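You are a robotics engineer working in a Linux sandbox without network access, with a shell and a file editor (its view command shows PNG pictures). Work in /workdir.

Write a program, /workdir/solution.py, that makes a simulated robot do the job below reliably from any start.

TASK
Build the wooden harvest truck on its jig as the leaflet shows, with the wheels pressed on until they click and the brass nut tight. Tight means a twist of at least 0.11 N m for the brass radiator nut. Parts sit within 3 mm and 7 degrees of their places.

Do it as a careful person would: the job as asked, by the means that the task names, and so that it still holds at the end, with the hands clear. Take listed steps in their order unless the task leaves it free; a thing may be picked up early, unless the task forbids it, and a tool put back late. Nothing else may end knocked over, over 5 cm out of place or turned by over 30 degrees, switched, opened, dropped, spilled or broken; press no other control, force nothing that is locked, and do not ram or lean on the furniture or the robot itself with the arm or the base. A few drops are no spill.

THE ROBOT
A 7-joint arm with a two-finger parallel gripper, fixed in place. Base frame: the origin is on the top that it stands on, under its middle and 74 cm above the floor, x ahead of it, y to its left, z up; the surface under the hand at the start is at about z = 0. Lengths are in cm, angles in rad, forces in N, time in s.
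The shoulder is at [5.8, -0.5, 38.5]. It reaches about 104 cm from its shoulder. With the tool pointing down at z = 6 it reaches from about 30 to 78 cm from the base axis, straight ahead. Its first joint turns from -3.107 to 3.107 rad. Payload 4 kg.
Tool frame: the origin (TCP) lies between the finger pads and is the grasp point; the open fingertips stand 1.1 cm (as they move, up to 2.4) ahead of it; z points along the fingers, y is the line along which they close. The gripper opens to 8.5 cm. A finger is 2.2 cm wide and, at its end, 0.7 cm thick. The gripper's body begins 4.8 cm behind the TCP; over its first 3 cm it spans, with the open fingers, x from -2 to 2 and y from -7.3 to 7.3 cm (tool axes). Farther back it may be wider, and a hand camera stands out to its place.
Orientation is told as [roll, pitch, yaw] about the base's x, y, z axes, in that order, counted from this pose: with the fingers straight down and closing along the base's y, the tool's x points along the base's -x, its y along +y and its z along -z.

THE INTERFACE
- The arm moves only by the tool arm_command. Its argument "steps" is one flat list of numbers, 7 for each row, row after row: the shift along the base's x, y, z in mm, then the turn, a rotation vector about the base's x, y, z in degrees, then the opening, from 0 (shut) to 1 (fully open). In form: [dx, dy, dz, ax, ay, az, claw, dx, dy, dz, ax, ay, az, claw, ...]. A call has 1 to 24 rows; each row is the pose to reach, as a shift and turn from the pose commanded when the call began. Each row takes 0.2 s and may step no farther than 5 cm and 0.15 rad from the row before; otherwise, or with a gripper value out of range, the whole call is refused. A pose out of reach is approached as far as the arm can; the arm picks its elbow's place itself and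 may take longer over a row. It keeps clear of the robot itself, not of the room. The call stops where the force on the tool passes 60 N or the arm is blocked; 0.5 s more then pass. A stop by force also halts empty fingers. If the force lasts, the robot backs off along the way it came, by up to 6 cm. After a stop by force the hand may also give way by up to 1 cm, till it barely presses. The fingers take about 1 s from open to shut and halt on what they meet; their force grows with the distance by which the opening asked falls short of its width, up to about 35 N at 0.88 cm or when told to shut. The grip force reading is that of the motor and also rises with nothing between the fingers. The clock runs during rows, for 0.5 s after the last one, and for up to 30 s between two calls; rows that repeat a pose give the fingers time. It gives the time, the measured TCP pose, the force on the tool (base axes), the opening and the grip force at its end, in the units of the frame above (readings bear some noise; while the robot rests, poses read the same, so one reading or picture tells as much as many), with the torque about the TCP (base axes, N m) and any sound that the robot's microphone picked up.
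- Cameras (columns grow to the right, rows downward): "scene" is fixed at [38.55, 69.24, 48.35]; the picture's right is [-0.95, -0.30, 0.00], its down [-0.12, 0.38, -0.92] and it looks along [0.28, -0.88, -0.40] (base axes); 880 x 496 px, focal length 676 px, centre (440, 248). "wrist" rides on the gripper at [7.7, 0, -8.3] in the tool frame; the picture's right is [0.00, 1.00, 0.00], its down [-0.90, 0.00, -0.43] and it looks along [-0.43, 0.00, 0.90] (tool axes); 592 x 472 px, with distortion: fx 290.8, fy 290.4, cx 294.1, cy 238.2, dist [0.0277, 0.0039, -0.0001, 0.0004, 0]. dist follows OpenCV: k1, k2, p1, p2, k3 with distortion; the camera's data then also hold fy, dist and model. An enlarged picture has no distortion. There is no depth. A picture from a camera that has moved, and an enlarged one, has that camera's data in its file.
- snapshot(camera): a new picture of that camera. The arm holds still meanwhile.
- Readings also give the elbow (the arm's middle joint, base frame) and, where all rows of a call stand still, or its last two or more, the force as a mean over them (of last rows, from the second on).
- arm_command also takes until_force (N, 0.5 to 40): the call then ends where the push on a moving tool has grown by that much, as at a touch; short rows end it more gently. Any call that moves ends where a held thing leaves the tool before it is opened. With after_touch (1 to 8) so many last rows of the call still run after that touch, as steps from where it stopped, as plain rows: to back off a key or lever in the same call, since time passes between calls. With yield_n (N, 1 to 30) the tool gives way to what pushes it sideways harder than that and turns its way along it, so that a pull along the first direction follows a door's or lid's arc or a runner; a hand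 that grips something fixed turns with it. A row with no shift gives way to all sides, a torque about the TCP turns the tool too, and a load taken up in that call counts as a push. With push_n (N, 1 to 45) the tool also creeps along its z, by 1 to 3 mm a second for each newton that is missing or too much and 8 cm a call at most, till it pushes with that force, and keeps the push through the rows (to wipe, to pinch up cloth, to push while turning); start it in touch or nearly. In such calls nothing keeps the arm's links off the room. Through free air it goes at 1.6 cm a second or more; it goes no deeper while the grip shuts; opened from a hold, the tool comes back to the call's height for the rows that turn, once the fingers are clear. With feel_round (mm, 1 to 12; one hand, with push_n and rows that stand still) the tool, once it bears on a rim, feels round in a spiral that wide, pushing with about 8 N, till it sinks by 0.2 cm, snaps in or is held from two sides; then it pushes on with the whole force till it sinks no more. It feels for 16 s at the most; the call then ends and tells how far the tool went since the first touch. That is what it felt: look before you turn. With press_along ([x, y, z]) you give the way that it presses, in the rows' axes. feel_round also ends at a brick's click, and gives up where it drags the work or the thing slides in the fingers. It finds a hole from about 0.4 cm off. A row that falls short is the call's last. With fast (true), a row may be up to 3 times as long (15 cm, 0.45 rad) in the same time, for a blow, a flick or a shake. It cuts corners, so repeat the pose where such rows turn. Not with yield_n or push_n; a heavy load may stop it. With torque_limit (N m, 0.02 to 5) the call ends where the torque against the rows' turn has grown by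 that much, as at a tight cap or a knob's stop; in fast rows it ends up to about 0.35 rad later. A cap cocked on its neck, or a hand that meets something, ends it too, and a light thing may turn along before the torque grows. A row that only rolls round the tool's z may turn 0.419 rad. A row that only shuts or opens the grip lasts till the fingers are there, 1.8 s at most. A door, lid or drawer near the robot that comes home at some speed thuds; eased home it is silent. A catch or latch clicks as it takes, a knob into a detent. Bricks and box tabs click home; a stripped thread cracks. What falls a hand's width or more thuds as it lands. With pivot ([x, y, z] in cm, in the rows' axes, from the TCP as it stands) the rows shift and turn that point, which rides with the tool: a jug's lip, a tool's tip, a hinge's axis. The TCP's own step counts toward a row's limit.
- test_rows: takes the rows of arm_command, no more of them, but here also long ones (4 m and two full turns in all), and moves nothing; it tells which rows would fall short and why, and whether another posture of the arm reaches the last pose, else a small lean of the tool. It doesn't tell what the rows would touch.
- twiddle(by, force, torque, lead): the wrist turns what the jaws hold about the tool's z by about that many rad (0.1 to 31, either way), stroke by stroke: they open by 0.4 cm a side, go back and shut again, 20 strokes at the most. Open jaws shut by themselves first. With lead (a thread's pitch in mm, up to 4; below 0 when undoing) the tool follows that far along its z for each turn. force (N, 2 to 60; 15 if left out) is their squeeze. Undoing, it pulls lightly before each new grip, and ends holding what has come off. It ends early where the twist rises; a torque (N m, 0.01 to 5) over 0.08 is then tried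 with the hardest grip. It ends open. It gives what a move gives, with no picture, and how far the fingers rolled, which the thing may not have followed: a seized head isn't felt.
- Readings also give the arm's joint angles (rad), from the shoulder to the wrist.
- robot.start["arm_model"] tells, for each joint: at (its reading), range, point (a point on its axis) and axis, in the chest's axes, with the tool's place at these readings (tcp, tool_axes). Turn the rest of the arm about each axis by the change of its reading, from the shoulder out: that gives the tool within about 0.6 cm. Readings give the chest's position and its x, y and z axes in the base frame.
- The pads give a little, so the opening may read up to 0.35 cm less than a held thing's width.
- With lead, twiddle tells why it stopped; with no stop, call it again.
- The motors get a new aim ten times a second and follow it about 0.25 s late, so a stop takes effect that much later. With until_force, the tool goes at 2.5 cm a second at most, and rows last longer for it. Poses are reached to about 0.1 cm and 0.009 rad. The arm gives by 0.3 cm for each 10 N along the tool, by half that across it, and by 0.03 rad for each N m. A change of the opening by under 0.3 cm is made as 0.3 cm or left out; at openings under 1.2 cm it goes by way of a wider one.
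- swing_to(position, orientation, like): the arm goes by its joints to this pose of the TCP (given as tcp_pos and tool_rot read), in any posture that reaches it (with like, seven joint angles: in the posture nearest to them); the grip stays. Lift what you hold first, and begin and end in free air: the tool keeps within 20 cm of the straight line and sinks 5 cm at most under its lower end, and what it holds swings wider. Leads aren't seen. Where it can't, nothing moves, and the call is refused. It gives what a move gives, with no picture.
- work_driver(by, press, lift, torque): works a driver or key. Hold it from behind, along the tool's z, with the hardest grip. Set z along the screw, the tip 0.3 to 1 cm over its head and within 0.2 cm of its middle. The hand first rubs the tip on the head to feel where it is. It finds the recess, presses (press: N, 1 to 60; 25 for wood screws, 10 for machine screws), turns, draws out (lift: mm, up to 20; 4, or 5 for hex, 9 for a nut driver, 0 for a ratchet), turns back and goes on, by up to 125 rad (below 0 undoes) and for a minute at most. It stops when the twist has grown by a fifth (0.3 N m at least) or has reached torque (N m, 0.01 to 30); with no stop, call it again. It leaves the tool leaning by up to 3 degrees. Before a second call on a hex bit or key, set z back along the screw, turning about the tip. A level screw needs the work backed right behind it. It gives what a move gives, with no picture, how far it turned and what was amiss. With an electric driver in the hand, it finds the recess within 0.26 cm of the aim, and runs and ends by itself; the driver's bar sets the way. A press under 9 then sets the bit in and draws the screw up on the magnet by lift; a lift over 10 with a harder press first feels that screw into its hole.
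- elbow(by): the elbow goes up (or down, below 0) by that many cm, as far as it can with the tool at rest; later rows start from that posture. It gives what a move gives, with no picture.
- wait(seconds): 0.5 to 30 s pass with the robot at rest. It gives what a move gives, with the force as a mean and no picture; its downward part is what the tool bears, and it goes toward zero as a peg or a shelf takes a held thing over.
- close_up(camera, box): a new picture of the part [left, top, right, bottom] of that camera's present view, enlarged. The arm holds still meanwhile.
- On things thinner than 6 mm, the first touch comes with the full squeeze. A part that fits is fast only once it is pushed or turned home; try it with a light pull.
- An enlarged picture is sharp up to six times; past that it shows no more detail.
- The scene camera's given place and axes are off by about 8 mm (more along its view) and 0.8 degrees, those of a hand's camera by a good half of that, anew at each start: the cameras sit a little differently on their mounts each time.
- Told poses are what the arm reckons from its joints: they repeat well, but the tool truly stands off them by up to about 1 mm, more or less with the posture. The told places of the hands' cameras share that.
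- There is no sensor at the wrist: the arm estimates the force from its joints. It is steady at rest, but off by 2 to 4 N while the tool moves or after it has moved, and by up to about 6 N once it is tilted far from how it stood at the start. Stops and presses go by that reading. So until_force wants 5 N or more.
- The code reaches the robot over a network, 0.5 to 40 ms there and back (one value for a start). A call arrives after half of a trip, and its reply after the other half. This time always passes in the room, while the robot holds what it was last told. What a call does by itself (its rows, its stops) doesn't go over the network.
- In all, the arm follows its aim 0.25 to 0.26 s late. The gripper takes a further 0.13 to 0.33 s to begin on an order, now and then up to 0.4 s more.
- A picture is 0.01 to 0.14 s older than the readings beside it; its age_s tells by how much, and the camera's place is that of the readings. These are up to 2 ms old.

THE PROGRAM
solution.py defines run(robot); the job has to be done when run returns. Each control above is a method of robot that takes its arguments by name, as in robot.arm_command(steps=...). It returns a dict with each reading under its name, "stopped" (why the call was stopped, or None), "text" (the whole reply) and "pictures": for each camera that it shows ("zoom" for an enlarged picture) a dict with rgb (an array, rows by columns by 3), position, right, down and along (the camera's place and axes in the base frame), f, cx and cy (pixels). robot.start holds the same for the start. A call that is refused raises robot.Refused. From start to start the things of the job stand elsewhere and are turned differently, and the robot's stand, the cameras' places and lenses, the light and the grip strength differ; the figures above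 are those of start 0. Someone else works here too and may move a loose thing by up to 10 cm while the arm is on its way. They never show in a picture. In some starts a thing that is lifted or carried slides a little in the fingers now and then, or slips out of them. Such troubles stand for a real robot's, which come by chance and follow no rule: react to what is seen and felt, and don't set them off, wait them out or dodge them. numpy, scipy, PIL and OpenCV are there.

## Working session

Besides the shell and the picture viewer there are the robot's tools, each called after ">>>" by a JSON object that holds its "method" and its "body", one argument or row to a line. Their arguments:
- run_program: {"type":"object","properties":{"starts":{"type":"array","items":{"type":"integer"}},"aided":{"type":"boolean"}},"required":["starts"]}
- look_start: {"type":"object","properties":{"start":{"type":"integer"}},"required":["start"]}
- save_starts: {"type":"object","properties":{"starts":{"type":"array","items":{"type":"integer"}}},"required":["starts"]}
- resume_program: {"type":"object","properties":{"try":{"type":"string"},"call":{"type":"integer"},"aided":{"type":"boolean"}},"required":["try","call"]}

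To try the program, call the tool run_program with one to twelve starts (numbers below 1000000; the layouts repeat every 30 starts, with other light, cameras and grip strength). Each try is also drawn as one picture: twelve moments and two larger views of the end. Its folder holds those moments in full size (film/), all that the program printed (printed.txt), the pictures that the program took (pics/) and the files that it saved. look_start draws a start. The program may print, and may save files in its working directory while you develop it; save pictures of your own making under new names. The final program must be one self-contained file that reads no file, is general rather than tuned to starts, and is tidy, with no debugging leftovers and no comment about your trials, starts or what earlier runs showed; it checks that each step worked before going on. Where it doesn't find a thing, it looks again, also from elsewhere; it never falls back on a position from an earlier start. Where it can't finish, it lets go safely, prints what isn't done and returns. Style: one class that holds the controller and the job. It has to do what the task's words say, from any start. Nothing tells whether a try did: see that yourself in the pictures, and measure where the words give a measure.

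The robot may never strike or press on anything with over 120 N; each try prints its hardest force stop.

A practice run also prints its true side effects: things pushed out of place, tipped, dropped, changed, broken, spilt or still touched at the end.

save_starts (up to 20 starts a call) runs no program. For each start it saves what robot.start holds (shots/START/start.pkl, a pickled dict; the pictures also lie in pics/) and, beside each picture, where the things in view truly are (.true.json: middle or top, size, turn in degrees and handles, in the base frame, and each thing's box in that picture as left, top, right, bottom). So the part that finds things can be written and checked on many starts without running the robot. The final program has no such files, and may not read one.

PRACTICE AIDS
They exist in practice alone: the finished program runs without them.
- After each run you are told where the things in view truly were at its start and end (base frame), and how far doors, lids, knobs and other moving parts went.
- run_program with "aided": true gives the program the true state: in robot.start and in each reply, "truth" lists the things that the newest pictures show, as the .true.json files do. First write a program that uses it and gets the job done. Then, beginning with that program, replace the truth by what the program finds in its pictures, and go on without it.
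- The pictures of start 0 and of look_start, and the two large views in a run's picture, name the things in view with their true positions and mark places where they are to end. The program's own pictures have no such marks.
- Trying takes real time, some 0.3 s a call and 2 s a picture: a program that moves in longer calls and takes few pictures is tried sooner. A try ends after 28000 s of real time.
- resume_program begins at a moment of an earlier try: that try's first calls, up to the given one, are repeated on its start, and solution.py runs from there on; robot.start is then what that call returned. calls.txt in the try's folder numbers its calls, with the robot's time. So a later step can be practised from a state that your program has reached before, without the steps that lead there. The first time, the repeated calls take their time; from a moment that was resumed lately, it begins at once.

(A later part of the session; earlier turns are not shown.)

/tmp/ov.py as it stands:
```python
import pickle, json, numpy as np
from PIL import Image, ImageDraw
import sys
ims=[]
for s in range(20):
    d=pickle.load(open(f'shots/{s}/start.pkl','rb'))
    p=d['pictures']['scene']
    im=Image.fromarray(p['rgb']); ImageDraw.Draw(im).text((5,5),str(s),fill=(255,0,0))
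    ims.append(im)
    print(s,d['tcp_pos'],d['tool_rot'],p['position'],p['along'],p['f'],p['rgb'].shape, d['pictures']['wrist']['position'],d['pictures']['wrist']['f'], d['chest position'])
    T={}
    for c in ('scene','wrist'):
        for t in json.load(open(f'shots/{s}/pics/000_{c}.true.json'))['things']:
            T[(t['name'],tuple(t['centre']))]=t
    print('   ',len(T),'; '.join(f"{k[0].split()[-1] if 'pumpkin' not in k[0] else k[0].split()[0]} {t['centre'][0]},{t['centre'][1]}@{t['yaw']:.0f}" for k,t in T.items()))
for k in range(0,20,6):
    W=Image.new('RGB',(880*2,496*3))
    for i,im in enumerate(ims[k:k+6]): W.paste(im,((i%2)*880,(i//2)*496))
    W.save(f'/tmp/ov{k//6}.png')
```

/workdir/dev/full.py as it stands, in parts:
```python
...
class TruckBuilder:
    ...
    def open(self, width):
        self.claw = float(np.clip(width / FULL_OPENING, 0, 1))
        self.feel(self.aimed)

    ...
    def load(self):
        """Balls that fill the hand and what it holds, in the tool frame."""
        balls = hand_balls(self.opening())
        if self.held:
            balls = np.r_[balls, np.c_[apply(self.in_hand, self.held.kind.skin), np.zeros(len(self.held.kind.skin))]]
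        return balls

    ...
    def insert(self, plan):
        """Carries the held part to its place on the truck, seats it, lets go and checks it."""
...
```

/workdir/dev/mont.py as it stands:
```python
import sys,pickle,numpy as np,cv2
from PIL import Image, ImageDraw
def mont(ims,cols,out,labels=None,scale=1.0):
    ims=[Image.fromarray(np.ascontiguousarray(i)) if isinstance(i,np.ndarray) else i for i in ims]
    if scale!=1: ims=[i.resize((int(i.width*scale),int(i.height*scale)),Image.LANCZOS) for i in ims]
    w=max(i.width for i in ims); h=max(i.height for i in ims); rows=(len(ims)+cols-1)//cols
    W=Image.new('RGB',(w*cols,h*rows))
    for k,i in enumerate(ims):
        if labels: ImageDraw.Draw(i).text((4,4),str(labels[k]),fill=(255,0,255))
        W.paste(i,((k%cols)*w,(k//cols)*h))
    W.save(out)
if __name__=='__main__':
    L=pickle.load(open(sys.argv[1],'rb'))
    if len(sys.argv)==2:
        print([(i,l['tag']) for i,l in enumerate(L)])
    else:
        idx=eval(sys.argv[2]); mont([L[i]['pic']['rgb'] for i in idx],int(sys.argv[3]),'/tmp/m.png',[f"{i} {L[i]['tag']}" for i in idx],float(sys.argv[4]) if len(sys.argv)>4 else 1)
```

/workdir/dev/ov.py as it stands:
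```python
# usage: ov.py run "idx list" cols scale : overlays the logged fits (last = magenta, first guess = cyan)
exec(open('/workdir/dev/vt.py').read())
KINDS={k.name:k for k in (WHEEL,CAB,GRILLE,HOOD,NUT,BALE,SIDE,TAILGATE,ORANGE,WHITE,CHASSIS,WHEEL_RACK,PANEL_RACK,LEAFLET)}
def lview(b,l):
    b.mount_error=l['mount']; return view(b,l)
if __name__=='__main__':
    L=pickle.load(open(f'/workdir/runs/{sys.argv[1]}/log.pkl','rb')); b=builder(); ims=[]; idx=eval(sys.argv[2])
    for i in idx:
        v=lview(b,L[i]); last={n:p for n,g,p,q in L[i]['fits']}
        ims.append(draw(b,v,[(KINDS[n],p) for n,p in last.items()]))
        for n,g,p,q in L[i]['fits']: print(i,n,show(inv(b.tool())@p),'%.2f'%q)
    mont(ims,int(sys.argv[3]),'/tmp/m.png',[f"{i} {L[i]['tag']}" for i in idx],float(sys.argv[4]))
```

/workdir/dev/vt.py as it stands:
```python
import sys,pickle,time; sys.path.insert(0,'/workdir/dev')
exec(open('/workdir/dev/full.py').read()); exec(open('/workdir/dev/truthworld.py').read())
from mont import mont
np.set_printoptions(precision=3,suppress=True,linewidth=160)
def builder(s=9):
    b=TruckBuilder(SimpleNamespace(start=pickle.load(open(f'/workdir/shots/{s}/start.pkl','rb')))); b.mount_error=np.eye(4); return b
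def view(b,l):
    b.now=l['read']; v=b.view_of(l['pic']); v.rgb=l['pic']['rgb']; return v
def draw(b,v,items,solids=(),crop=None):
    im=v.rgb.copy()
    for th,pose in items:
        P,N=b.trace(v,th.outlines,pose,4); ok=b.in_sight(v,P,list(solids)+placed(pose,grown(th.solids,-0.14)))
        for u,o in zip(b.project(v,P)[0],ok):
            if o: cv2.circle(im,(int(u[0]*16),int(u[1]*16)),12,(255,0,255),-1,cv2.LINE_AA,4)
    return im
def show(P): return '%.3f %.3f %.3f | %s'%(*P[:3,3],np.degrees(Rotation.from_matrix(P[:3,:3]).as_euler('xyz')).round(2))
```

View /tmp/m1.png

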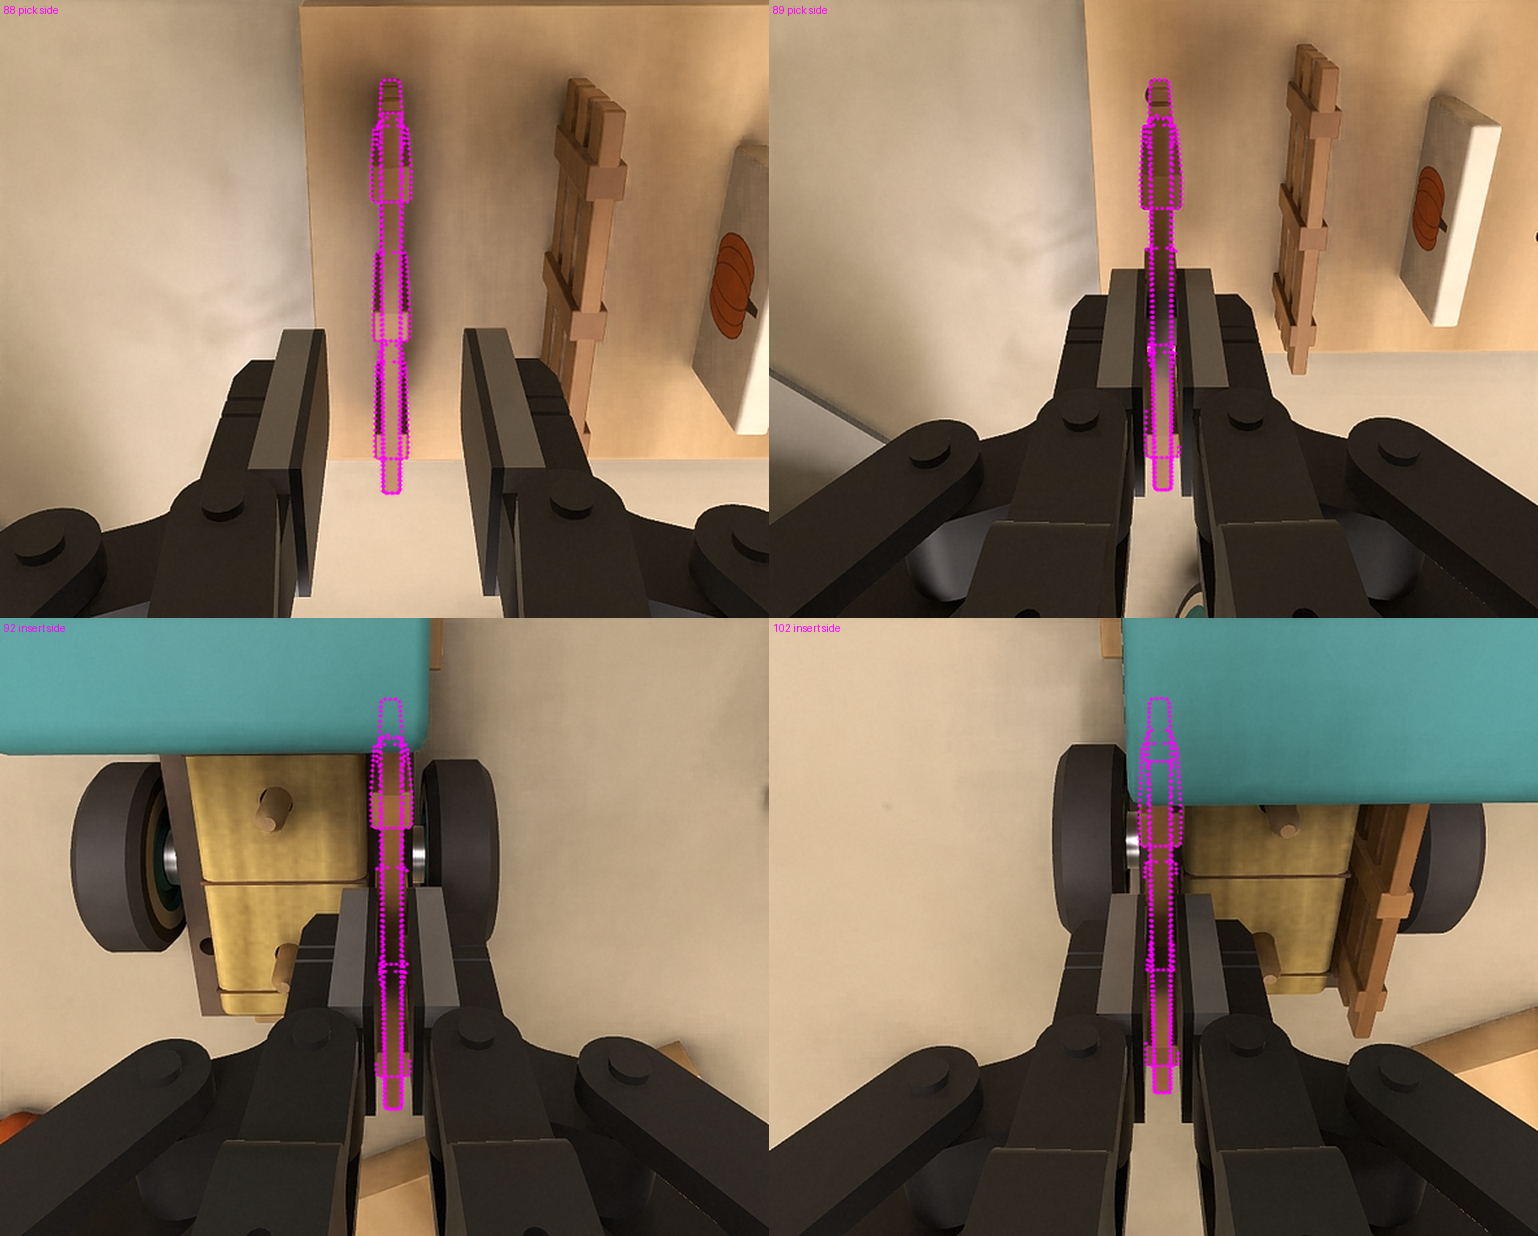

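>>> {"method": "run_program", "body": {
  "starts": [1,2,4,5,7,9,11,12,13,14,15,16],
  "aided": true
}}

```text
start 1: the program ran to its end; ended at 990 s after 510 calls; force stops 0; side effects: none; picture: runs/014_start1/film.png
truly, at the start (base frame, cm): teal truck hood middle [76.8, -34.9, 1.7], turned -42.0 degrees; teal truck cab middle [72.8, -23.2, 3.3], turned 113.0 degrees; slatted truck side middle [38.0, 15.8, 2.7], turned 137.0 degrees; slatted truck side middle [35.4, 13.1, 2.7], turned 137.0 degrees; cream truck tailgate middle [40.6, 18.6, 2.6], turned -133.0 degrees; silver truck grille middle [43.2, 21.4, 2.9], turned -133.0 degrees; little hay bale middle [64.6, -0.1, 0.8], turned 24.0 degrees; orange wooden pumpkin middle [33.5, 28.4, 2.0], turned 70.0 degrees; white wooden pumpkin middle [54.2, 9.6, 2.0], turned 127.0 degrees; wooden truck wheel middle [71.7, -9.1, 3.3], turned 141.0 degrees; wooden truck wheel middle [69.2, -12.3, 3.3], turned 141.0 degrees; wooden truck wheel middle [66.7, -15.4, 3.3], turned 141.0 degrees; wooden truck wheel middle [64.2, -18.5, 3.3], turned 141.0 degrees; brass radiator nut middle [45.4, -9.9, 0.9], turned -65.0 degrees; truck leaflet middle [31.8, -29.5, 13.3], turned 126.0 degrees
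truly, at the end (base frame, cm): teal truck hood middle [55.3, -8.7, 5.9], turned 134.0 degrees; teal truck cab middle [50.9, -4.3, 7.5], turned 135.0 degrees; slatted truck side middle [44.0, -0.8, 5.1], turned 135.0 degrees; slatted truck side middle [47.5, 2.6, 5.1], turned -45.0 degrees; cream truck tailgate middle [42.4, 4.3, 5.0], turned -46.0 degrees; silver truck grille middle [58.0, -11.4, 5.3], turned 135.0 degrees; little hay bale middle [45.8, 0.9, 5.0], turned -45.0 degrees; orange wooden pumpkin middle [47.2, -0.6, 7.8], turned 104.0 degrees; white wooden pumpkin middle [44.4, 2.4, 7.8], turned -70.0 degrees; wooden truck wheel middle [58.4, -5.9, 3.5], turned -45.0 degrees; wooden truck wheel middle [42.5, -1.6, 3.5], turned 135.0 degrees; wooden truck wheel middle [52.5, -11.7, 3.5], turned -45.0 degrees; wooden truck wheel middle [48.4, 4.2, 3.5], turned -45.0 degrees; brass radiator nut middle [56.1, -9.5, 8.4], turned -24.0 degrees; wooden truck chassis middle [50.3, -3.6, 5.6], turned 135.0 degrees; rail holder middle [39.3, 17.2, 0.9], turned 137.0 degrees
stopped in row 5: the force on the tool changed by as much as was asked; the commanded pose now lies on the row's line, as far along as the tool got
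the nut is not where it was
stopped in row 3: the force on the tool changed by as much as was asked; the commanded pose now lies on the row's line, as far along as the tool got
stopped in row 4: the force on the tool changed by as much as was asked; the commanded pose now lies on the row's line, as far along as the tool got
stopped in row 9: the force on the tool changed by as much as was asked; the commanded pose now lies on the row's line, as far along as the tool got
the nut is not where it was
the nut is not where it was
stopped in row 3: the force on the tool changed by as much as was asked; the commanded pose now lies on the row's line, as far along as the tool got
the orange pumpkin is not where it was

start 2: the program ran to its end; ended at 405 s after 258 calls; force stops 0; side effects: ht hood is still touched; picture: runs/014_start2/film.png
truly, at the start (base frame, cm): teal truck hood middle [95.1, -18.7, 1.7], turned -28.0 degrees; teal truck cab middle [78.8, -4.6, 3.3], turned 154.0 degrees; slatted truck side middle [24.8, -19.4, 2.7], turned -153.0 degrees; slatted truck side middle [26.5, -22.8, 2.7], turned -153.0 degrees; cream truck tailgate middle [23.1, -16.0, 2.6], turned -63.0 degrees; silver truck grille middle [21.4, -12.6, 2.9], turned -63.0 degrees; little hay bale middle [51.4, -23.7, 0.8], turned -175.0 degrees; orange wooden pumpkin middle [55.6, -1.4, 2.0], turned -61.0 degrees; white wooden pumpkin middle [17.9, -3.2, 2.0], turned 72.0 degrees; wooden truck wheel middle [69.5, -15.6, 3.3], turned -153.0 degrees; wooden truck wheel middle [71.3, -19.2, 3.3], turned -153.0 degrees; wooden truck wheel middle [73.1, -22.7, 3.3], turned -153.0 degrees; wooden truck wheel middle [74.9, -26.3, 3.3], turned -153.0 degrees;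 brass radiator nut middle [85.4, 3.3, 0.9], turned 47.0 degrees; wooden truck chassis middle [53.1, -12.0, 5.6], turned 180.0 degrees; wheel holder middle [72.3, -20.9, 0.7], turned -153.0 degrees
truly, at the end (base frame, cm): teal truck hood middle [95.0, -18.6, 22.9], turned -28.0 degrees; teal truck cab middle [54.0, -12.0, 7.5], turned -180.0 degrees; slatted truck side middle [24.8, -19.4, 2.7], turned -153.0 degrees; slatted truck side middle [26.5, -22.8, 2.7], turned -153.0 degrees; cream truck tailgate middle [23.1, -16.0, 2.6], turned -63.0 degrees; silver truck grille middle [64.0, -12.1, 5.3], turned 180.0 degrees; little hay bale middle [51.4, -23.7, 0.8], turned -175.0 degrees; orange wooden pumpkin middle [55.6, -1.4, 2.0], turned -61.0 degrees; white wooden pumpkin middle [17.9, -3.2, 2.0], turned 72.0 degrees; wooden truck wheel middle [60.4, -7.9, 3.5], turned 180.0 degrees; wooden truck wheel middle [46.2, -16.2, 3.5], turned 0.0 degrees; wooden truck wheel middle [60.4, -16.2, 3.5], turned 0.0 degrees; wooden truck wheel middle [46.2, -7.9, 3.5], turned 180.0 degrees; brass radiator nut middle [85.4, 3.3, 0.9], turned 47.0 degrees; wheel holder middle [72.3, -20.9, 0.7], turned -153.0 degrees; truck leaflet middle [63.1, -42.5, 13.3], turned -178.0 degrees
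it found no way there; nothing moved
it found no way there; nothing moved
it found no way there; nothing moved
it found no way there; nothing moved
it found no way there; nothing moved
it found no way there; nothing moved
it found no way there; nothing moved
it found no way there; nothing moved
it found no way there; nothing moved
it found no way there; nothing moved
it found no way there; nothing moved
it found no way there; nothing moved
it found no way there; nothing moved
IMPASSE the hood could not be fitted

start 4: the program ran to its end; ended at 631 s after 429 calls; force stops 0; side effects: ht side is still touched; picture: runs/014_start4/film.png
truly, at the start (base frame, cm): teal truck hood middle [83.0, -26.1, 1.7], turned 11.0 degrees; teal truck cab middle [91.4, -6.2, 3.3], turned 167.0 degrees; slatted truck side middle [31.5, -13.0, 2.7], turned -171.0 degrees; slatted truck side middle [32.1, -16.7, 2.7], turned -171.0 degrees; cream truck tailgate middle [30.9, -9.2, 2.6], turned -81.0 degrees; silver truck grille middle [30.3, -5.5, 2.9], turned -81.0 degrees; little hay bale middle [51.4, -25.3, 0.8], turned -65.0 degrees; orange wooden pumpkin middle [19.8, -11.4, 2.0], turned 46.0 degrees; white wooden pumpkin middle [7.1, -17.5, 2.0], turned -62.0 degrees; wooden truck wheel middle [75.9, 4.3, 3.3], turned -169.0 degrees; wooden truck wheel middle [76.6, 0.4, 3.3], turned -169.0 degrees; wooden truck wheel middle [77.4, -3.6, 3.3], turned -169.0 degrees; wooden truck wheel middle [78.1, -7.5, 3.3], turned -169.0 degrees; brass radiator nut middle [85.1, 3.0, 0.9], turned 146.0 degrees; wooden truck chassis middle [53.1, -12.0, 5.6], turned 180.0 degrees; wheel holder middle [77.1, -1.6, 0.7], turned -169.0 degrees
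truly, at the end (base frame, cm): teal truck hood middle [60.2, -12.1, 5.9], turned 180.0 degrees; teal truck cab middle [54.0, -12.0, 7.5], turned 180.0 degrees; slatted truck side middle [31.5, -12.9, 2.7], turned -171.0 degrees; slatted truck side middle [46.0, -14.5, 14.7], turned 180.0 degrees; cream truck tailgate middle [30.9, -9.2, 2.6], turned -81.0 degrees; silver truck grille middle [64.0, -12.0, 5.3], turned -180.0 degrees; little hay bale middle [46.8, -12.0, 5.0], turned 0.0 degrees; orange wooden pumpkin middle [19.8, -11.4, 2.0], turned 46.0 degrees; white wooden pumpkin middle [7.1, -17.5, 2.0], turned -62.0 degrees; wooden truck wheel middle [46.2, -16.2, 3.5], turned 180.0 degrees; wooden truck wheel middle [60.4, -16.2, 3.5], turned 0.0 degrees; wooden truck wheel middle [60.4, -7.9, 3.5], turned 180.0 degrees; wooden truck wheel middle [46.2, -7.9, 3.5], turned 0.0 degrees; brass radiator nut middle [59.2, 3.2, 0.9], turned 160.0 degrees; wooden truck chassis middle [53.1, -12.0, 5.6], turned 180.0 degrees; rail holder middle [31.2, -11.0, 0.9], turned -171.0 degrees
the grille does not go in
the held thing left the tool; the commanded pose is now the measured one
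the held thing left the tool; the commanded pose is now the measured one
the nut was not found
IMPASSE no nut
the bale is not where it was
stopped in row 3: the force on the tool changed by as much as was asked; the commanded pose now lies on the row's line, as far along as the tool got
IMPASSE there is no way to get the side to its place

start 5: the program ran to its end; ended at 829 s after 424 calls; force stops 0; side effects: ht chassis tipped; ht chassis was pushed out of place; ht side is still touched; picture: runs/014_start5/film.png
truly, at the start (base frame, cm): teal truck hood middle [60.8, -29.2, 1.7], turned -7.0 degrees; teal truck cab middle [74.3, -31.2, 3.3], turned 140.0 degrees; slatted truck side middle [40.9, 10.9, 2.7], turned 142.0 degrees; slatted truck side middle [38.5, 7.9, 2.7], turned 142.0 degrees; cream truck tailgate middle [43.2, 13.9, 2.6], turned -128.0 degrees; silver truck grille middle [45.5, 16.9, 2.9], turned -128.0 degrees; little hay bale middle [58.8, 8.9, 0.8], turned -82.0 degrees; orange wooden pumpkin middle [35.5, -8.7, 2.0], turned 41.0 degrees; white wooden pumpkin middle [32.3, 4.4, 2.0], turned 167.0 degrees; wooden truck wheel middle [83.6, -12.6, 3.3], turned 138.0 degrees; wooden truck wheel middle [80.9, -15.5, 3.3], turned 138.0 degrees; wooden truck wheel middle [78.3, -18.5, 3.3], turned 138.0 degrees; wooden truck wheel middle [75.6, -21.5, 3.3], turned 138.0 degrees; brass radiator nut middle [48.5, -10.9, 0.9], turned 115.0 degrees; truck leaflet middle [34.5, -32.0, 13.3], turned 131.0 degrees; wooden truck chassis middle [57.3, -10.7, 5.6], turned 135.0 degrees
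truly, at the end (base frame, cm): teal truck hood middle [67.3, -5.4, 3.2], turned -178.0 degrees; teal truck cab middle [67.5, -13.2, 2.8], turned -137.0 degrees; slatted truck side middle [51.0, -7.9, 16.3], turned 136.0 degrees; slatted truck side middle [38.5, 7.9, 2.7], turned 142.0 degrees; cream truck tailgate middle [43.2, 13.9, 2.6], turned -128.0 degrees; silver truck grille middle [71.1, -4.9, 3.4], turned -178.0 degrees; little hay bale middle [53.8, -6.7, 2.7], turned -172.0 degrees; orange wooden pumpkin middle [35.5, -8.7, 2.0], turned 41.0 degrees; white wooden pumpkin middle [32.3, 4.4, 2.0], turned 167.0 degrees; wooden truck wheel middle [53.6, -7.5, 8.4], turned -3.0 degrees; wooden truck wheel middle [67.7, -7.0, 7.6], turned -3.0 degrees; wooden truck wheel middle [53.1, -1.1, 3.2], turned -3.0 degrees; wooden truck wheel middle [67.2, -0.7, 2.4], turned -173.0 degrees; brass radiator nut middle [68.4, -7.0, 1.1], turned -143.0 degrees; wooden truck chassis middle [60.2, -5.4, 3.8], turned -178.0 degrees; rail holder middle [42.0, 12.4, 0.9], turned 142.0 degrees
the truck is not where it was
the truck is not where it was
the truck is not where it was
the held thing left the tool; the commanded pose is now the measured one
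the bale was not found
IMPASSE no bale
the truck is not where it was
the truck is not where it was
the truck is not where it was
the truck is not where it was
the truck is not where it was
the truck is not where it was
the truck is not where it was
the truck is not where it was
the truck is not where it was
the truck is not where it was
the truck is not where it was
the truck is not where it was
the truck is not where it was
IMPASSE the side could not be fitted

start 7: the program crashed; ended at 18 s after 20 calls; force stops 0; side effects: none; picture: runs/014_start7/film.png
truly, at the start (base frame, cm): teal truck hood middle [42.5, 34.6, 1.7], turned -121.0 degrees; teal truck cab middle [35.6, 21.1, 3.3], turned 123.0 degrees; slatted truck side middle [35.2, 77.4, 2.7], turned 94.0 degrees; slatted truck side middle [31.4, 77.1, 2.7], turned 94.0 degrees; cream truck tailgate middle [39.0, 77.7, 2.6], turned -176.0 degrees; silver truck grille middle [42.8, 77.9, 2.9], turned -176.0 degrees; little hay bale middle [46.1, 65.4, 0.8], turned -179.0 degrees; orange wooden pumpkin middle [49.8, 59.0, 2.0], turned 17.0 degrees; white wooden pumpkin middle [23.6, 58.6, 2.0], turned 27.0 degrees; wooden truck wheel middle [34.3, 31.8, 3.3], turned 82.0 degrees; wooden truck wheel middle [30.3, 32.3, 3.3], turned 82.0 degrees; wooden truck wheel middle [26.3, 32.9, 3.3], turned 82.0 degrees; wooden truck wheel middle [22.4, 33.4, 3.3], turned 82.0 degrees; brass radiator nut middle [42.1, 10.4, 0.9], turned -173.0 degrees; wooden truck chassis middle [33.0, 51.9, 5.6], turned 90.0 degrees; wheel holder middle [28.3, 32.5, 0.7], turned 82.0 degrees
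truly, at the end (base frame, cm): teal truck hood middle [42.5, 34.6, 1.7], turned -121.0 degrees; teal truck cab middle [35.6, 21.1, 3.3], turned 123.0 degrees; slatted truck side middle [35.2, 77.4, 2.7], turned 94.0 degrees; slatted truck side middle [31.4, 77.1, 2.7], turned 94.0 degrees; cream truck tailgate middle [39.0, 77.7, 2.6], turned -176.0 degrees; silver truck grille middle [42.8, 77.9, 2.9], turned -176.0 degrees; little hay bale middle [46.1, 65.4, 0.8], turned -179.0 degrees; orange wooden pumpkin middle [49.8, 59.0, 2.0], turned 17.0 degrees; white wooden pumpkin middle [23.6, 58.6, 2.0], turned 27.0 degrees; wooden truck wheel middle [34.3, 31.8, 3.3], turned 82.0 degrees; wooden truck wheel middle [30.3, 32.3, 3.3], turned 82.0 degrees; wooden truck wheel middle [26.3, 32.9, 3.3], turned 82.0 degrees; wooden truck wheel middle [22.4, 33.4, 3.3], turned 82.0 degrees; brass radiator nut middle [42.1, 10.4, 0.9], turned -173.0 degrees; wheel holder middle [28.3, 32.5, 0.7], turned 82.0 degrees; wooden truck chassis middle [33.0, 51.9, 5.6], turned 90.0 degrees
Traceback (most recent call last):
  File "solution.py", line 1235, in run
    try: d.build()
         ~~~~~~~^^
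  File "solution.py", line 1168, in build
    self.take_stock()
    ~~~~~~~~~~~~~~~^^
  File "solution.py", line 844, in take_stock
    self.chassis = self.find_chassis()
                   ~~~~~~~~~~~~~~~~~^^
  File "solution.py", line 777, in find_chassis
    raise Setback('the chassis was not found')
<run_path>.Setback: the chassis was not found

start 9: the program ran to its end; ended at 836 s after 430 calls; force stops 0; side effects: none; picture: runs/014_start9/film.png
truly, at the start (base frame, cm): teal truck hood middle [42.7, 17.0, 1.7], turned 87.0 degrees; teal truck cab middle [32.8, -13.0, 3.3], turned 56.0 degrees; slatted truck side middle [75.4, 29.8, 2.7], turned 25.0 degrees; slatted truck side middle [73.8, 33.3, 2.7], turned 25.0 degrees; cream truck tailgate middle [77.0, 26.3, 2.6], turned 115.0 degrees; silver truck grille middle [78.5, 22.9, 2.9], turned 115.0 degrees; little hay bale middle [56.3, -5.5, 0.8], turned 85.0 degrees; orange wooden pumpkin middle [50.1, 29.5, 2.0], turned -118.0 degrees; white wooden pumpkin middle [58.0, 28.4, 2.0], turned 20.0 degrees; wooden truck wheel middle [39.8, -1.1, 3.3], turned 37.0 degrees; wooden truck wheel middle [37.4, 2.1, 3.3], turned 37.0 degrees; wooden truck wheel middle [35.0, 5.4, 3.3], turned 37.0 degrees; wooden truck wheel middle [32.6, 8.6, 3.3], turned 37.0 degrees; brass radiator nut middle [50.9, 22.3, 0.9], turned -95.0 degrees; truck leaflet middle [29.6, 36.8, 13.3], turned 52.0 degrees; wooden truck chassis middle [53.0, 13.4, 5.6], turned 45.0 degrees
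truly, at the end (base frame, cm): teal truck hood middle [47.8, 8.4, 5.9], turned 44.0 degrees; teal truck cab middle [52.3, 12.7, 7.5], turned 44.0 degrees; slatted truck side middle [59.3, 16.1, 5.1], turned 44.0 degrees; slatted truck side middle [55.8, 19.6, 5.1], turned 44.0 degrees; cream truck tailgate middle [61.0, 21.1, 5.0], turned 44.0 degrees; silver truck grille middle [45.1, 5.8, 5.3], turned 44.0 degrees; little hay bale middle [57.6, 17.8, 5.0], turned -136.0 degrees; orange wooden pumpkin middle [56.1, 16.4, 7.8], turned 114.0 degrees; white wooden pumpkin middle [59.0, 19.2, 7.8], turned -154.0 degrees; wooden truck wheel middle [44.8, 11.2, 3.5], turned -136.0 degrees; wooden truck wheel middle [55.0, 21.1, 3.5], turned 44.0 degrees; wooden truck wheel middle [50.6, 5.3, 3.5], turned 44.0 degrees; wooden truck wheel middle [60.8, 15.2, 3.5], turned 44.0 degrees; brass radiator nut middle [47.0, 7.6, 8.5], turned -161.0 degrees; wooden truck chassis middle [53.0, 13.4, 5.6], turned 44.0 degrees; rail holder middle [76.2, 28.1, 0.9], turned 25.0 degrees
the hood is not where it was

start 11: the program crashed; ended at 22 s after 21 calls; force stops 0; side effects: none; picture: runs/014_start11/film.png
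truly, at the start (base frame, cm): teal truck hood middle [27.0, -39.8, 1.7], turned 51.0 degrees; teal truck cab middle [10.4, -32.5, 3.3], turned -31.0 degrees; slatted truck side middle [73.7, -32.7, 2.7], turned -8.0 degrees; slatted truck side middle [74.2, -29.0, 2.7], turned -8.0 degrees; cream truck tailgate middle [73.1, -36.5, 2.6], turned 82.0 degrees; silver truck grille middle [72.6, -40.3, 2.9], turned 82.0 degrees; little hay bale middle [39.8, -39.2, 0.8], turned -116.0 degrees; orange wooden pumpkin middle [35.1, -15.5, 2.0], turned -41.0 degrees; white wooden pumpkin middle [93.4, -13.5, 2.0], turned 175.0 degrees; wooden truck wheel middle [24.7, -28.2, 3.3], turned 7.0 degrees; wooden truck wheel middle [24.3, -24.2, 3.3], turned 7.0 degrees; wooden truck wheel middle [23.8, -20.2, 3.3], turned 7.0 degrees; wooden truck wheel middle [23.4, -16.2, 3.3], turned 7.0 degrees; brass radiator nut middle [58.7, -44.7, 0.9], turned 164.0 degrees; truck leaflet middle [44.4, 4.1, 13.3], turned -13.0 degrees
truly, at the end (base frame, cm): teal truck hood middle [27.0, -39.8, 1.7], turned 51.0 degrees; teal truck cab middle [10.4, -32.5, 3.3], turned -31.0 degrees; slatted truck side middle [73.7, -32.7, 2.7], turned -8.0 degrees; slatted truck side middle [74.2, -29.0, 2.7], turned -8.0 degrees; cream truck tailgate middle [73.1, -36.5, 2.6], turned 82.0 degrees; silver truck grille middle [72.6, -40.3, 2.9], turned 82.0 degrees; little hay bale middle [39.8, -39.2, 0.8], turned -116.0 degrees; orange wooden pumpkin middle [35.1, -15.5, 2.0], turned -41.0 degrees; white wooden pumpkin middle [93.4, -13.5, 2.0], turned 175.0 degrees; wooden truck wheel middle [24.7, -28.2, 3.3], turned 7.0 degrees; wooden truck wheel middle [24.3, -24.2, 3.3], turned 7.0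 degrees; wooden truck wheel middle [23.8, -20.2, 3.3], turned 7.0 degrees; wooden truck wheel middle [23.4, -16.2, 3.3], turned 7.0 degrees; brass radiator nut middle [58.7, -44.7, 0.9], turned 164.0 degrees; wooden truck chassis middle [46.9, -28.0, 5.6], turned 0.0 degrees; wheel holder middle [23.9, -22.2, 0.7], turned 7.0 degrees
Traceback (most recent call last):
  File "solution.py", line 1235, in run
    try: d.build()
         ~~~~~~~^^
  File "solution.py", line 1168, in build
    self.take_stock()
    ~~~~~~~~~~~~~~~^^
  File "solution.py", line 844, in take_stock
    self.chassis = self.find_chassis()
                   ~~~~~~~~~~~~~~~~~^^
  File "solution.py", line 777, in find_chassis
    raise Setback('the chassis was not found')
<run_path>.Setback: the chassis was not found

start 12: the program ran to its end; ended at 855 s after 445 calls; force stops 0; side effects: none; picture: runs/014_start12/film.png
truly, at the start (base frame, cm): teal truck hood middle [39.7, -6.6, 1.7], turned -51.0 degrees; teal truck cab middle [27.7, -3.8, 3.3], turned 12.0 degrees; slatted truck side middle [72.6, 38.7, 2.7], turned 43.0 degrees; slatted truck side middle [70.0, 41.5, 2.7], turned 43.0 degrees; cream truck tailgate middle [75.2, 35.9, 2.6], turned 133.0 degrees; silver truck grille middle [77.7, 33.1, 2.9], turned 133.0 degrees; little hay bale middle [49.7, 28.5, 0.8], turned -65.0 degrees; orange wooden pumpkin middle [81.7, 53.0, 2.0], turned 121.0 degrees; white wooden pumpkin middle [54.2, 44.6, 2.0], turned -163.0 degrees; wooden truck wheel middle [37.8, 4.0, 3.3], turned 47.0 degrees; wooden truck wheel middle [34.9, 6.7, 3.3], turned 47.0 degrees; wooden truck wheel middle [32.0, 9.5, 3.3], turned 47.0 degrees; wooden truck wheel middle [29.1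, 12.2, 3.3], turned 47.0 degrees; brass radiator nut middle [42.0, 23.1, 0.9], turned -145.0 degrees; wooden truck chassis middle [53.0, 20.4, 5.6], turned 45.0 degrees; truck leaflet middle [26.1, 31.4, 13.3], turned 46.0 degrees
truly, at the end (base frame, cm): teal truck hood middle [47.9, 15.5, 5.9], turned 44.0 degrees; teal truck cab middle [52.4, 19.8, 7.5], turned 44.0 degrees; slatted truck side middle [59.3, 23.2, 5.1], turned 44.0 degrees; slatted truck side middle [55.9, 26.7, 5.1], turned 44.0 degrees; cream truck tailgate middle [61.0, 28.2, 5.0], turned 44.0 degrees; silver truck grille middle [45.2, 12.9, 5.3], turned 44.0 degrees; little hay bale middle [57.6, 25.0, 5.0], turned -136.0 degrees; orange wooden pumpkin middle [63.1, 14.7, 1.8], turned -5.0 degrees; white wooden pumpkin middle [59.0, 26.3, 7.8], turned 11.0 degrees; wooden truck wheel middle [44.9, 18.3, 3.5], turned 44.0 degrees; wooden truck wheel middle [55.1, 28.2, 3.5], turned -136.0 degrees; wooden truck wheel middle [50.6, 12.4, 3.5], turned 44.0 degrees; wooden truck wheel middle [60.8, 22.3, 3.5], turned 44.0 degrees; brass radiator nut middle [47.0, 14.7, 8.4], turned -159.0 degrees; wooden truck chassis middle [53.0, 20.4, 5.6], turned 44.0 degrees; rail holder middle [73.9, 37.3, 0.9], turned 42.0 degrees
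stopped in row 1: the held thing left the tool; the commanded pose is now the measured one
the held thing left the tool; the commanded pose is now the measured one
the orange pumpkin was not found
IMPASSE no orange pumpkin

start 13: the program ran to its end; ended at 874 s after 459 calls; force stops 0; side effects: none; picture: runs/014_start13/film.png
truly, at the start (base frame, cm): teal truck hood middle [51.8, 48.0, 1.7], turned -49.0 degrees; teal truck cab middle [72.0, 47.0, 3.3], turned 144.0 degrees; slatted truck side middle [24.1, 36.8, 2.7], turned -161.0 degrees; slatted truck side middle [25.3, 33.2, 2.7], turned -161.0 degrees; cream truck tailgate middle [22.8, 40.4, 2.6], turned -71.0 degrees; silver truck grille middle [21.6, 44.0, 2.9], turned -71.0 degrees; little hay bale middle [45.6, 20.3, 0.8], turned 94.0 degrees; orange wooden pumpkin middle [10.6, 33.2, 2.0], turned 106.0 degrees; white wooden pumpkin middle [21.5, 17.3, 2.0], turned -98.0 degrees; wooden truck wheel middle [72.8, 29.5, 3.3], turned 166.0 degrees; wooden truck wheel middle [71.8, 25.6, 3.3], turned 166.0 degrees; wooden truck wheel middle [70.8, 21.7, 3.3], turned 166.0 degrees; wooden truck wheel middle [69.8, 17.9, 3.3], turned 166.0 degrees; brass radiator nut middle [80.1, 42.1, 0.9], turned -12.0 degrees; truck leaflet middle [60.6, 1.2, 13.3], turned -179.0 degrees; wooden truck chassis middle [48.1, 33.0, 5.6], turned 180.0 degrees
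truly, at the end (base frame, cm): teal truck hood middle [55.3, 32.9, 5.9], turned 179.0 degrees; teal truck cab middle [49.1, 33.0, 7.5], turned 180.0 degrees; slatted truck side middle [41.7, 30.6, 5.1], turned 179.0 degrees; slatted truck side middle [41.8, 35.5, 5.1], turned 179.0 degrees; cream truck tailgate middle [37.0, 33.1, 5.0], turned 179.0 degrees; silver truck grille middle [59.0, 32.8, 5.3], turned 179.0 degrees; little hay bale middle [41.8, 33.1, 5.0], turned 179.0 degrees; orange wooden pumpkin middle [43.8, 33.1, 7.8], turned -143.0 degrees; white wooden pumpkin middle [39.8, 33.1, 7.8], turned 1.0 degrees; wooden truck wheel middle [41.3, 37.2, 3.5], turned -1.0 degrees; wooden truck wheel middle [55.5, 37.0, 3.5], turned -1.0 degrees; wooden truck wheel middle [41.2, 28.9, 3.5], turned -1.0 degrees; wooden truck wheel middle [55.4, 28.8, 3.5], turned -1.0 degrees; brass radiator nut middle [56.4, 32.9, 8.5], turned 142.0 degrees; wooden truck chassis middle [48.1, 33.0, 5.6], turned 179.0 degrees; rail holder middle [23.4, 38.6, 0.9], turned -161.0 degrees
the hood is not where it was
the arm falls short

start 14: the program ran to its end; ended at 872 s after 455 calls; force stops 0; side effects: none; picture: runs/014_start14/film.png
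truly, at the start (base frame, cm): teal truck hood middle [84.6, -26.8, 1.7], turned -161.0 degrees; teal truck cab middle [79.3, 0.6, 3.3], turned 155.0 degrees; slatted truck side middle [25.7, -11.8, 2.7], turned -160.0 degrees; slatted truck side middle [27.0, -15.3, 2.7], turned -160.0 degrees; cream truck tailgate middle [24.4, -8.2, 2.6], turned -70.0 degrees; silver truck grille middle [23.0, -4.6, 2.9], turned -70.0 degrees; little hay bale middle [52.1, -23.3, 0.8], turned -11.0 degrees; orange wooden pumpkin middle [62.4, 0.8, 2.0], turned 61.0 degrees; white wooden pumpkin middle [7.8, -15.4, 2.0], turned -170.0 degrees; wooden truck wheel middle [71.2, -13.3, 3.3], turned 149.0 degrees; wooden truck wheel middle [69.1, -16.7, 3.3], turned 149.0 degrees; wooden truck wheel middle [67.1, -20.1, 3.3], turned 149.0 degrees; wooden truck wheel middle [65.0, -23.6, 3.3], turned 149.0 degrees; brass radiator nut middle [40.6, -17.4, 0.9], turned -52.0 degrees; wooden truck chassis middle [48.1, -7.0, 5.6], turned 180.0 degrees; wheel holder middle [68.2, -18.5, 0.7], turned 149.0 degrees
truly, at the end (base frame, cm): teal truck hood middle [55.2, -7.1, 5.9], turned 179.0 degrees; teal truck cab middle [49.0, -7.1, 7.5], turned -180.0 degrees; slatted truck side middle [41.7, -4.6, 5.1], turned 180.0 degrees; slatted truck side middle [41.7, -9.5, 5.1], turned 180.0 degrees; cream truck tailgate middle [36.9, -7.1, 5.0], turned 180.0 degrees; silver truck grille middle [59.0, -7.1, 5.3], turned -180.0 degrees; little hay bale middle [41.7, -7.1, 5.0], turned 0.0 degrees; orange wooden pumpkin middle [43.7, -7.1, 7.8], turned -80.0 degrees; white wooden pumpkin middle [39.7, -7.1, 7.8], turned -96.0 degrees; wooden truck wheel middle [41.2, -11.2, 3.5], turned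 0.0 degrees; wooden truck wheel middle [55.4, -2.9, 3.5], turned 180.0 degrees; wooden truck wheel middle [41.2, -2.9, 3.5], turned 180.0 degrees; brass radiator nut middle [56.4, -7.1, 8.5], turned -161.0 degrees; wooden truck chassis middle [48.1, -7.0, 5.6], turned 180.0 degrees; rail holder middle [25.0, -10.0, 0.9], turned -160.0 degrees; truck leaflet middle [35.6, -38.6, 13.3], turned -179.0 degrees

start 15: the program crashed; ended at 24 s after 20 calls; force stops 0; side effects: none; picture: runs/014_start15/film.png
truly, at the start (base frame, cm): teal truck hood middle [46.0, -4.4, 1.7], turned -90.0 degrees; teal truck cab middle [31.7, -15.8, 3.3], turned 58.0 degrees; slatted truck side middle [61.2, 36.5, 2.7], turned 48.0 degrees; slatted truck side middle [58.4, 39.1, 2.7], turned 48.0 degrees; cream truck tailgate middle [64.0, 34.0, 2.6], turned 138.0 degrees; silver truck grille middle [66.8, 31.4, 2.9], turned 138.0 degrees; little hay bale middle [74.1, 25.5, 0.8], turned 164.0 degrees; orange wooden pumpkin middle [85.7, 32.4, 2.0], turned -91.0 degrees; white wooden pumpkin middle [75.3, 47.8, 2.0], turned 121.0 degrees; wooden truck wheel middle [37.1, -1.5, 3.3], turned 46.0 degrees; wooden truck wheel middle [34.2, 1.3, 3.3], turned 46.0 degrees; wooden truck wheel middle [31.4, 4.0, 3.3], turned 46.0 degrees; wooden truck wheel middle [28.5, 6.8, 3.3], turned 46.0 degrees; brass radiator nut middle [14.6, 17.9, 0.9], turned 131.0 degrees; wheel holder middle [32.7, 2.6, 0.7], turned 46.0 degrees
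truly, at the end (base frame, cm): teal truck hood middle [46.0, -4.4, 1.7], turned -90.0 degrees; teal truck cab middle [31.7, -15.8, 3.3], turned 58.0 degrees; slatted truck side middle [61.2, 36.5, 2.7], turned 48.0 degrees; slatted truck side middle [58.4, 39.1, 2.7], turned 48.0 degrees; cream truck tailgate middle [64.0, 34.0, 2.6], turned 138.0 degrees; silver truck grille middle [66.8, 31.4, 2.9], turned 138.0 degrees; little hay bale middle [74.1, 25.5, 0.8], turned 164.0 degrees; orange wooden pumpkin middle [85.7, 32.4, 2.0], turned -91.0 degrees; white wooden pumpkin middle [75.3, 47.8, 2.0], turned 121.0 degrees; wooden truck wheel middle [37.1, -1.5, 3.3], turned 46.0 degrees; wooden truck wheel middle [34.2, 1.3, 3.3], turned 46.0 degrees; wooden truck wheel middle [31.4, 4.0, 3.3], turned 46.0 degrees; wooden truck wheel middle [28.5, 6.8, 3.3], turned 46.0 degrees; brass radiator nut middle [14.6, 17.9, 0.9], turned 131.0 degrees; wooden truck chassis middle [49.4, 16.9, 5.6], turned 45.0 degrees; wheel holder middle [32.7, 2.6, 0.7], turned 46.0 degrees
Traceback (most recent call last):
  File "solution.py", line 1235, in run
    try: d.build()
         ~~~~~~~^^
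  File "solution.py", line 1168, in build
    self.take_stock()
    ~~~~~~~~~~~~~~~^^
  File "solution.py", line 844, in take_stock
    self.chassis = self.find_chassis()
                   ~~~~~~~~~~~~~~~~~^^
  File "solution.py", line 777, in find_chassis
    raise Setback('the chassis was not found')
<run_path>.Setback: the chassis was not found

start 16: the program crashed; ended at 22 s after 21 calls; force stops 0; side effects: none; picture: runs/014_start16/film.png
truly, at the start (base frame, cm): teal truck hood middle [69.4, -45.2, 1.7], turned 93.0 degrees; teal truck cab middle [76.3, -35.7, 3.3], turned 138.0 degrees; slatted truck side middle [40.1, 13.5, 2.7], turned 132.0 degrees; slatted truck side middle [37.3, 10.9, 2.7], turned 132.0 degrees; cream truck tailgate middle [43.0, 16.0, 2.6], turned -138.0 degrees; silver truck grille middle [45.8, 18.6, 2.9], turned -138.0 degrees; little hay bale middle [58.8, -27.9, 0.8], turned 42.0 degrees; orange wooden pumpkin middle [30.1, 19.2, 2.0], turned -85.0 degrees; white wooden pumpkin middle [46.9, -16.2, 2.0], turned 151.0 degrees; wooden truck wheel middle [78.8, -17.8, 3.3], turned 133.0 degrees; wooden truck wheel middle [75.8, -20.5, 3.3], turned 133.0 degrees; wooden truck wheel middle [72.9, -23.3, 3.3], turned 133.0 degrees; wooden truck wheel middle [70.0, -26.0, 3.3], turned 133.0 degrees; brass radiator nut middle [77.8, -28.3, 0.9], turned -47.0 degrees; truck leaflet middle [36.4, -35.7, 13.3], turned 136.0 degrees
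truly, at the end (base frame, cm): teal truck hood middle [69.4, -45.2, 1.7], turned 93.0 degrees; teal truck cab middle [76.3, -35.7, 3.3], turned 138.0 degrees; slatted truck side middle [40.1, 13.5, 2.7], turned 132.0 degrees; slatted truck side middle [37.3, 10.9, 2.7], turned 132.0 degrees; cream truck tailgate middle [43.0, 16.0, 2.6], turned -138.0 degrees; silver truck grille middle [45.8, 18.6, 2.9], turned -138.0 degrees; little hay bale middle [58.8, -27.9, 0.8], turned 42.0 degrees; orange wooden pumpkin middle [30.1, 19.2, 2.0], turned -85.0 degrees; white wooden pumpkin middle [46.9, -16.2, 2.0], turned 151.0 degrees; wooden truck wheel middle [78.8, -17.8, 3.3], turned 133.0 degrees; wooden truck wheel middle [75.8, -20.5, 3.3], turned 133.0 degrees; wooden truck wheel middle [72.9, -23.3, 3.3], turned 133.0 degrees; wooden truck wheel middle [70.0, -26.0, 3.3], turned 133.0 degrees; brass radiator nut middle [77.8, -28.3, 0.9], turned -47.0 degrees; truck leaflet middle [36.4, -35.7, 13.3], turned 136.0 degrees; wooden truck chassis middle [57.3, -10.7, 5.6], turned 135.0 degrees
Traceback (most recent call last):
  File "solution.py", line 1235, in run
    try: d.build()
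         ~~~~~~~^^
  File "solution.py", line 1168, in build
    self.take_stock()
    ~~~~~~~~~~~~~~~^^
  File "solution.py", line 844, in take_stock
    self.chassis = self.find_chassis()
                   ~~~~~~~~~~~~~~~~~^^
  File "solution.py", line 777, in find_chassis
    raise Setback('the chassis was not found')
<run_path>.Setback: the chassis was not found
```

```bash
cd /workdir
for s in 7 11 15 16; do echo == $s; cat runs/014_start$s/diag.txt | cut -c1-150; done; python - <<'EOF'
import sys,pickle; sys.path.insert(0,'dev')
from mont import mont
ims=[];lab=[]
for s in (7,11,15,16):
    L=pickle.load(open(f'runs/014_start{s}/log.pkl','rb'))
    for i in (0,1): ims.append(L[i]['pic']['rgb']); lab.append(f'{s} {i}')
mont(ims,4,'/tmp/m.png',lab,0.6)
EOF
```

```text
== 7
[4 3]   find 0 chassis 33.19 52.01 4.21|0.0 -0.0 89.7 0.56
[5 3]   fit 1 chassis [-0.16 -0.07 -0.34] [-0.4  0.1 -0.2] q 0.74
[8 6]   find 2 chassis 33.13 52.00 4.21|0.0 -0.1 89.9 0.61
[9 6]   fit 3 chassis [-0.24 -0.03 -0.3 ] [-0.6  0.  -0.1] q 0.75
[12 10]   find 4 chassis 33.24 51.99 4.21|-0.0 -0.1 89.7 0.62
[13 10]   fit 5 chassis [-0.12 -0.05 -0.36] [-0.5 -0.  -0.3] q 0.72
[16 14]   find 6 chassis 33.15 51.92 4.20|0.0 0.0 89.7 0.62
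[17 14]   fit 7 chassis [-0.2   0.04 -0.23] [-0.5 -0.1 -0.2] q 0.67
[20 18] END real 33 s chassis False
== 11
[4 6]   find 0 chassis 46.67 -28.10 4.20|0.0 0.1 0.5 0.56
[5 6]   fit 1 chassis [-0.6  -0.06  0.97] [ 0.1 -0.   0.4] q 0.73
[8 9]   find 2 chassis 47.01 -28.14 4.19|-0.0 0.1 0.2 0.45
[9 9]   fit 3 chassis [-0.32 -0.04  0.92] [ 0.3 -0.6  0.2] q 0.69
[12 13]   find 4 chassis 46.49 -28.09 4.20|0.0 0.0 0.5 0.57
[13 13]   fit 5 chassis [-0.81 -0.07  0.94] [ 0.2 -0.5  0.5] q 0.69
[16 17]   find 6 chassis 46.67 -27.73 4.19|0.0 0.1 -0.2 0.49
[17 17]   fit 7 chassis [-0.65 -0.42  0.95] [-0.  -0.7 -0.3] q 0.69
[18 20]     arm_command [ 35.2  -37.68  35.96] F [-2.  -0.1 -0.2] op 8.51 out of reach, approached as far as the arm can: row 4 (row 4: joint 6, 7 at 
[20 21]   find 8 chassis 46.67 -28.17 4.20|0.0 0.1 0.8 0.49
[21 21]   fit 9 chassis [-0.62  0.02  0.95] [0.2 0.1 0.7] q 0.71
[21 21] END real 38 s chassis False
== 15
[7 10]   find 1 chassis 49.59 17.05 4.19|0.1 -0.0 45.2 0.67
[8 10]   fit 2 chassis [-0.21 -0.24  0.11] [-0.4  0.2 -0.2] q 0.65
[11 14]   find 3 chassis 49.45 17.18 4.20|0.0 0.0 45.3 0.70
[12 14]   fit 4 chassis [-0.37 -0.24  0.25] [-0.4  0.3 -0.1] q 0.69
[15 19]   find 5 chassis 49.58 17.19 4.19|0.0 0.0 45.4 0.69
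[16 19]   fit 6 chassis [-0.28 -0.31  0.21] [-0.4  0.3 -0.1] q 0.67
[19 24]   find 7 chassis 49.52 17.09 4.19|0.0 0.0 45.2 0.65
[20 24]   fit 8 chassis [-0.23 -0.21  0.14] [-0.5  0.2 -0.2] q 0.69
[20 24] END real 37 s chassis False
== 16
[4 4]   find 0 chassis 57.27 -10.84 4.19|0.1 -0.0 135.1 0.60
[5 4]   fit 1 chassis [-0.51  0.21  0.52] [0.4 0.6 0.1] q 0.74
[8 8]   find 2 chassis 57.37 -10.86 4.19|0.1 0.0 135.2 0.57
[9 8]   fit 3 chassis [-0.4   0.23  0.48] [0.3 0.5 0.2] q 0.77
[12 12]   find 4 chassis 57.13 -10.85 4.19|0.1 -0.0 135.0 0.65
[13 12]   fit 5 chassis [-0.63  0.24  0.57] [0.4 0.6 0. ] q 0.76
[16 17]   find 6 chassis 57.05 -10.59 4.20|-0.0 0.0 135.0 0.42
[17 17]   fit 7 chassis [-0.75 -0.03  0.49] [0.3 0.6 0. ] q 0.76
[20 21]   find 8 chassis 57.24 -10.94 4.18|0.1 0.0 135.0 0.62
[21 21]   fit 9 chassis [-0.57  0.35  0.61] [ 0.3  0.5 -0. ] q 0.75
[21 21] END real 31 s chassis False
```

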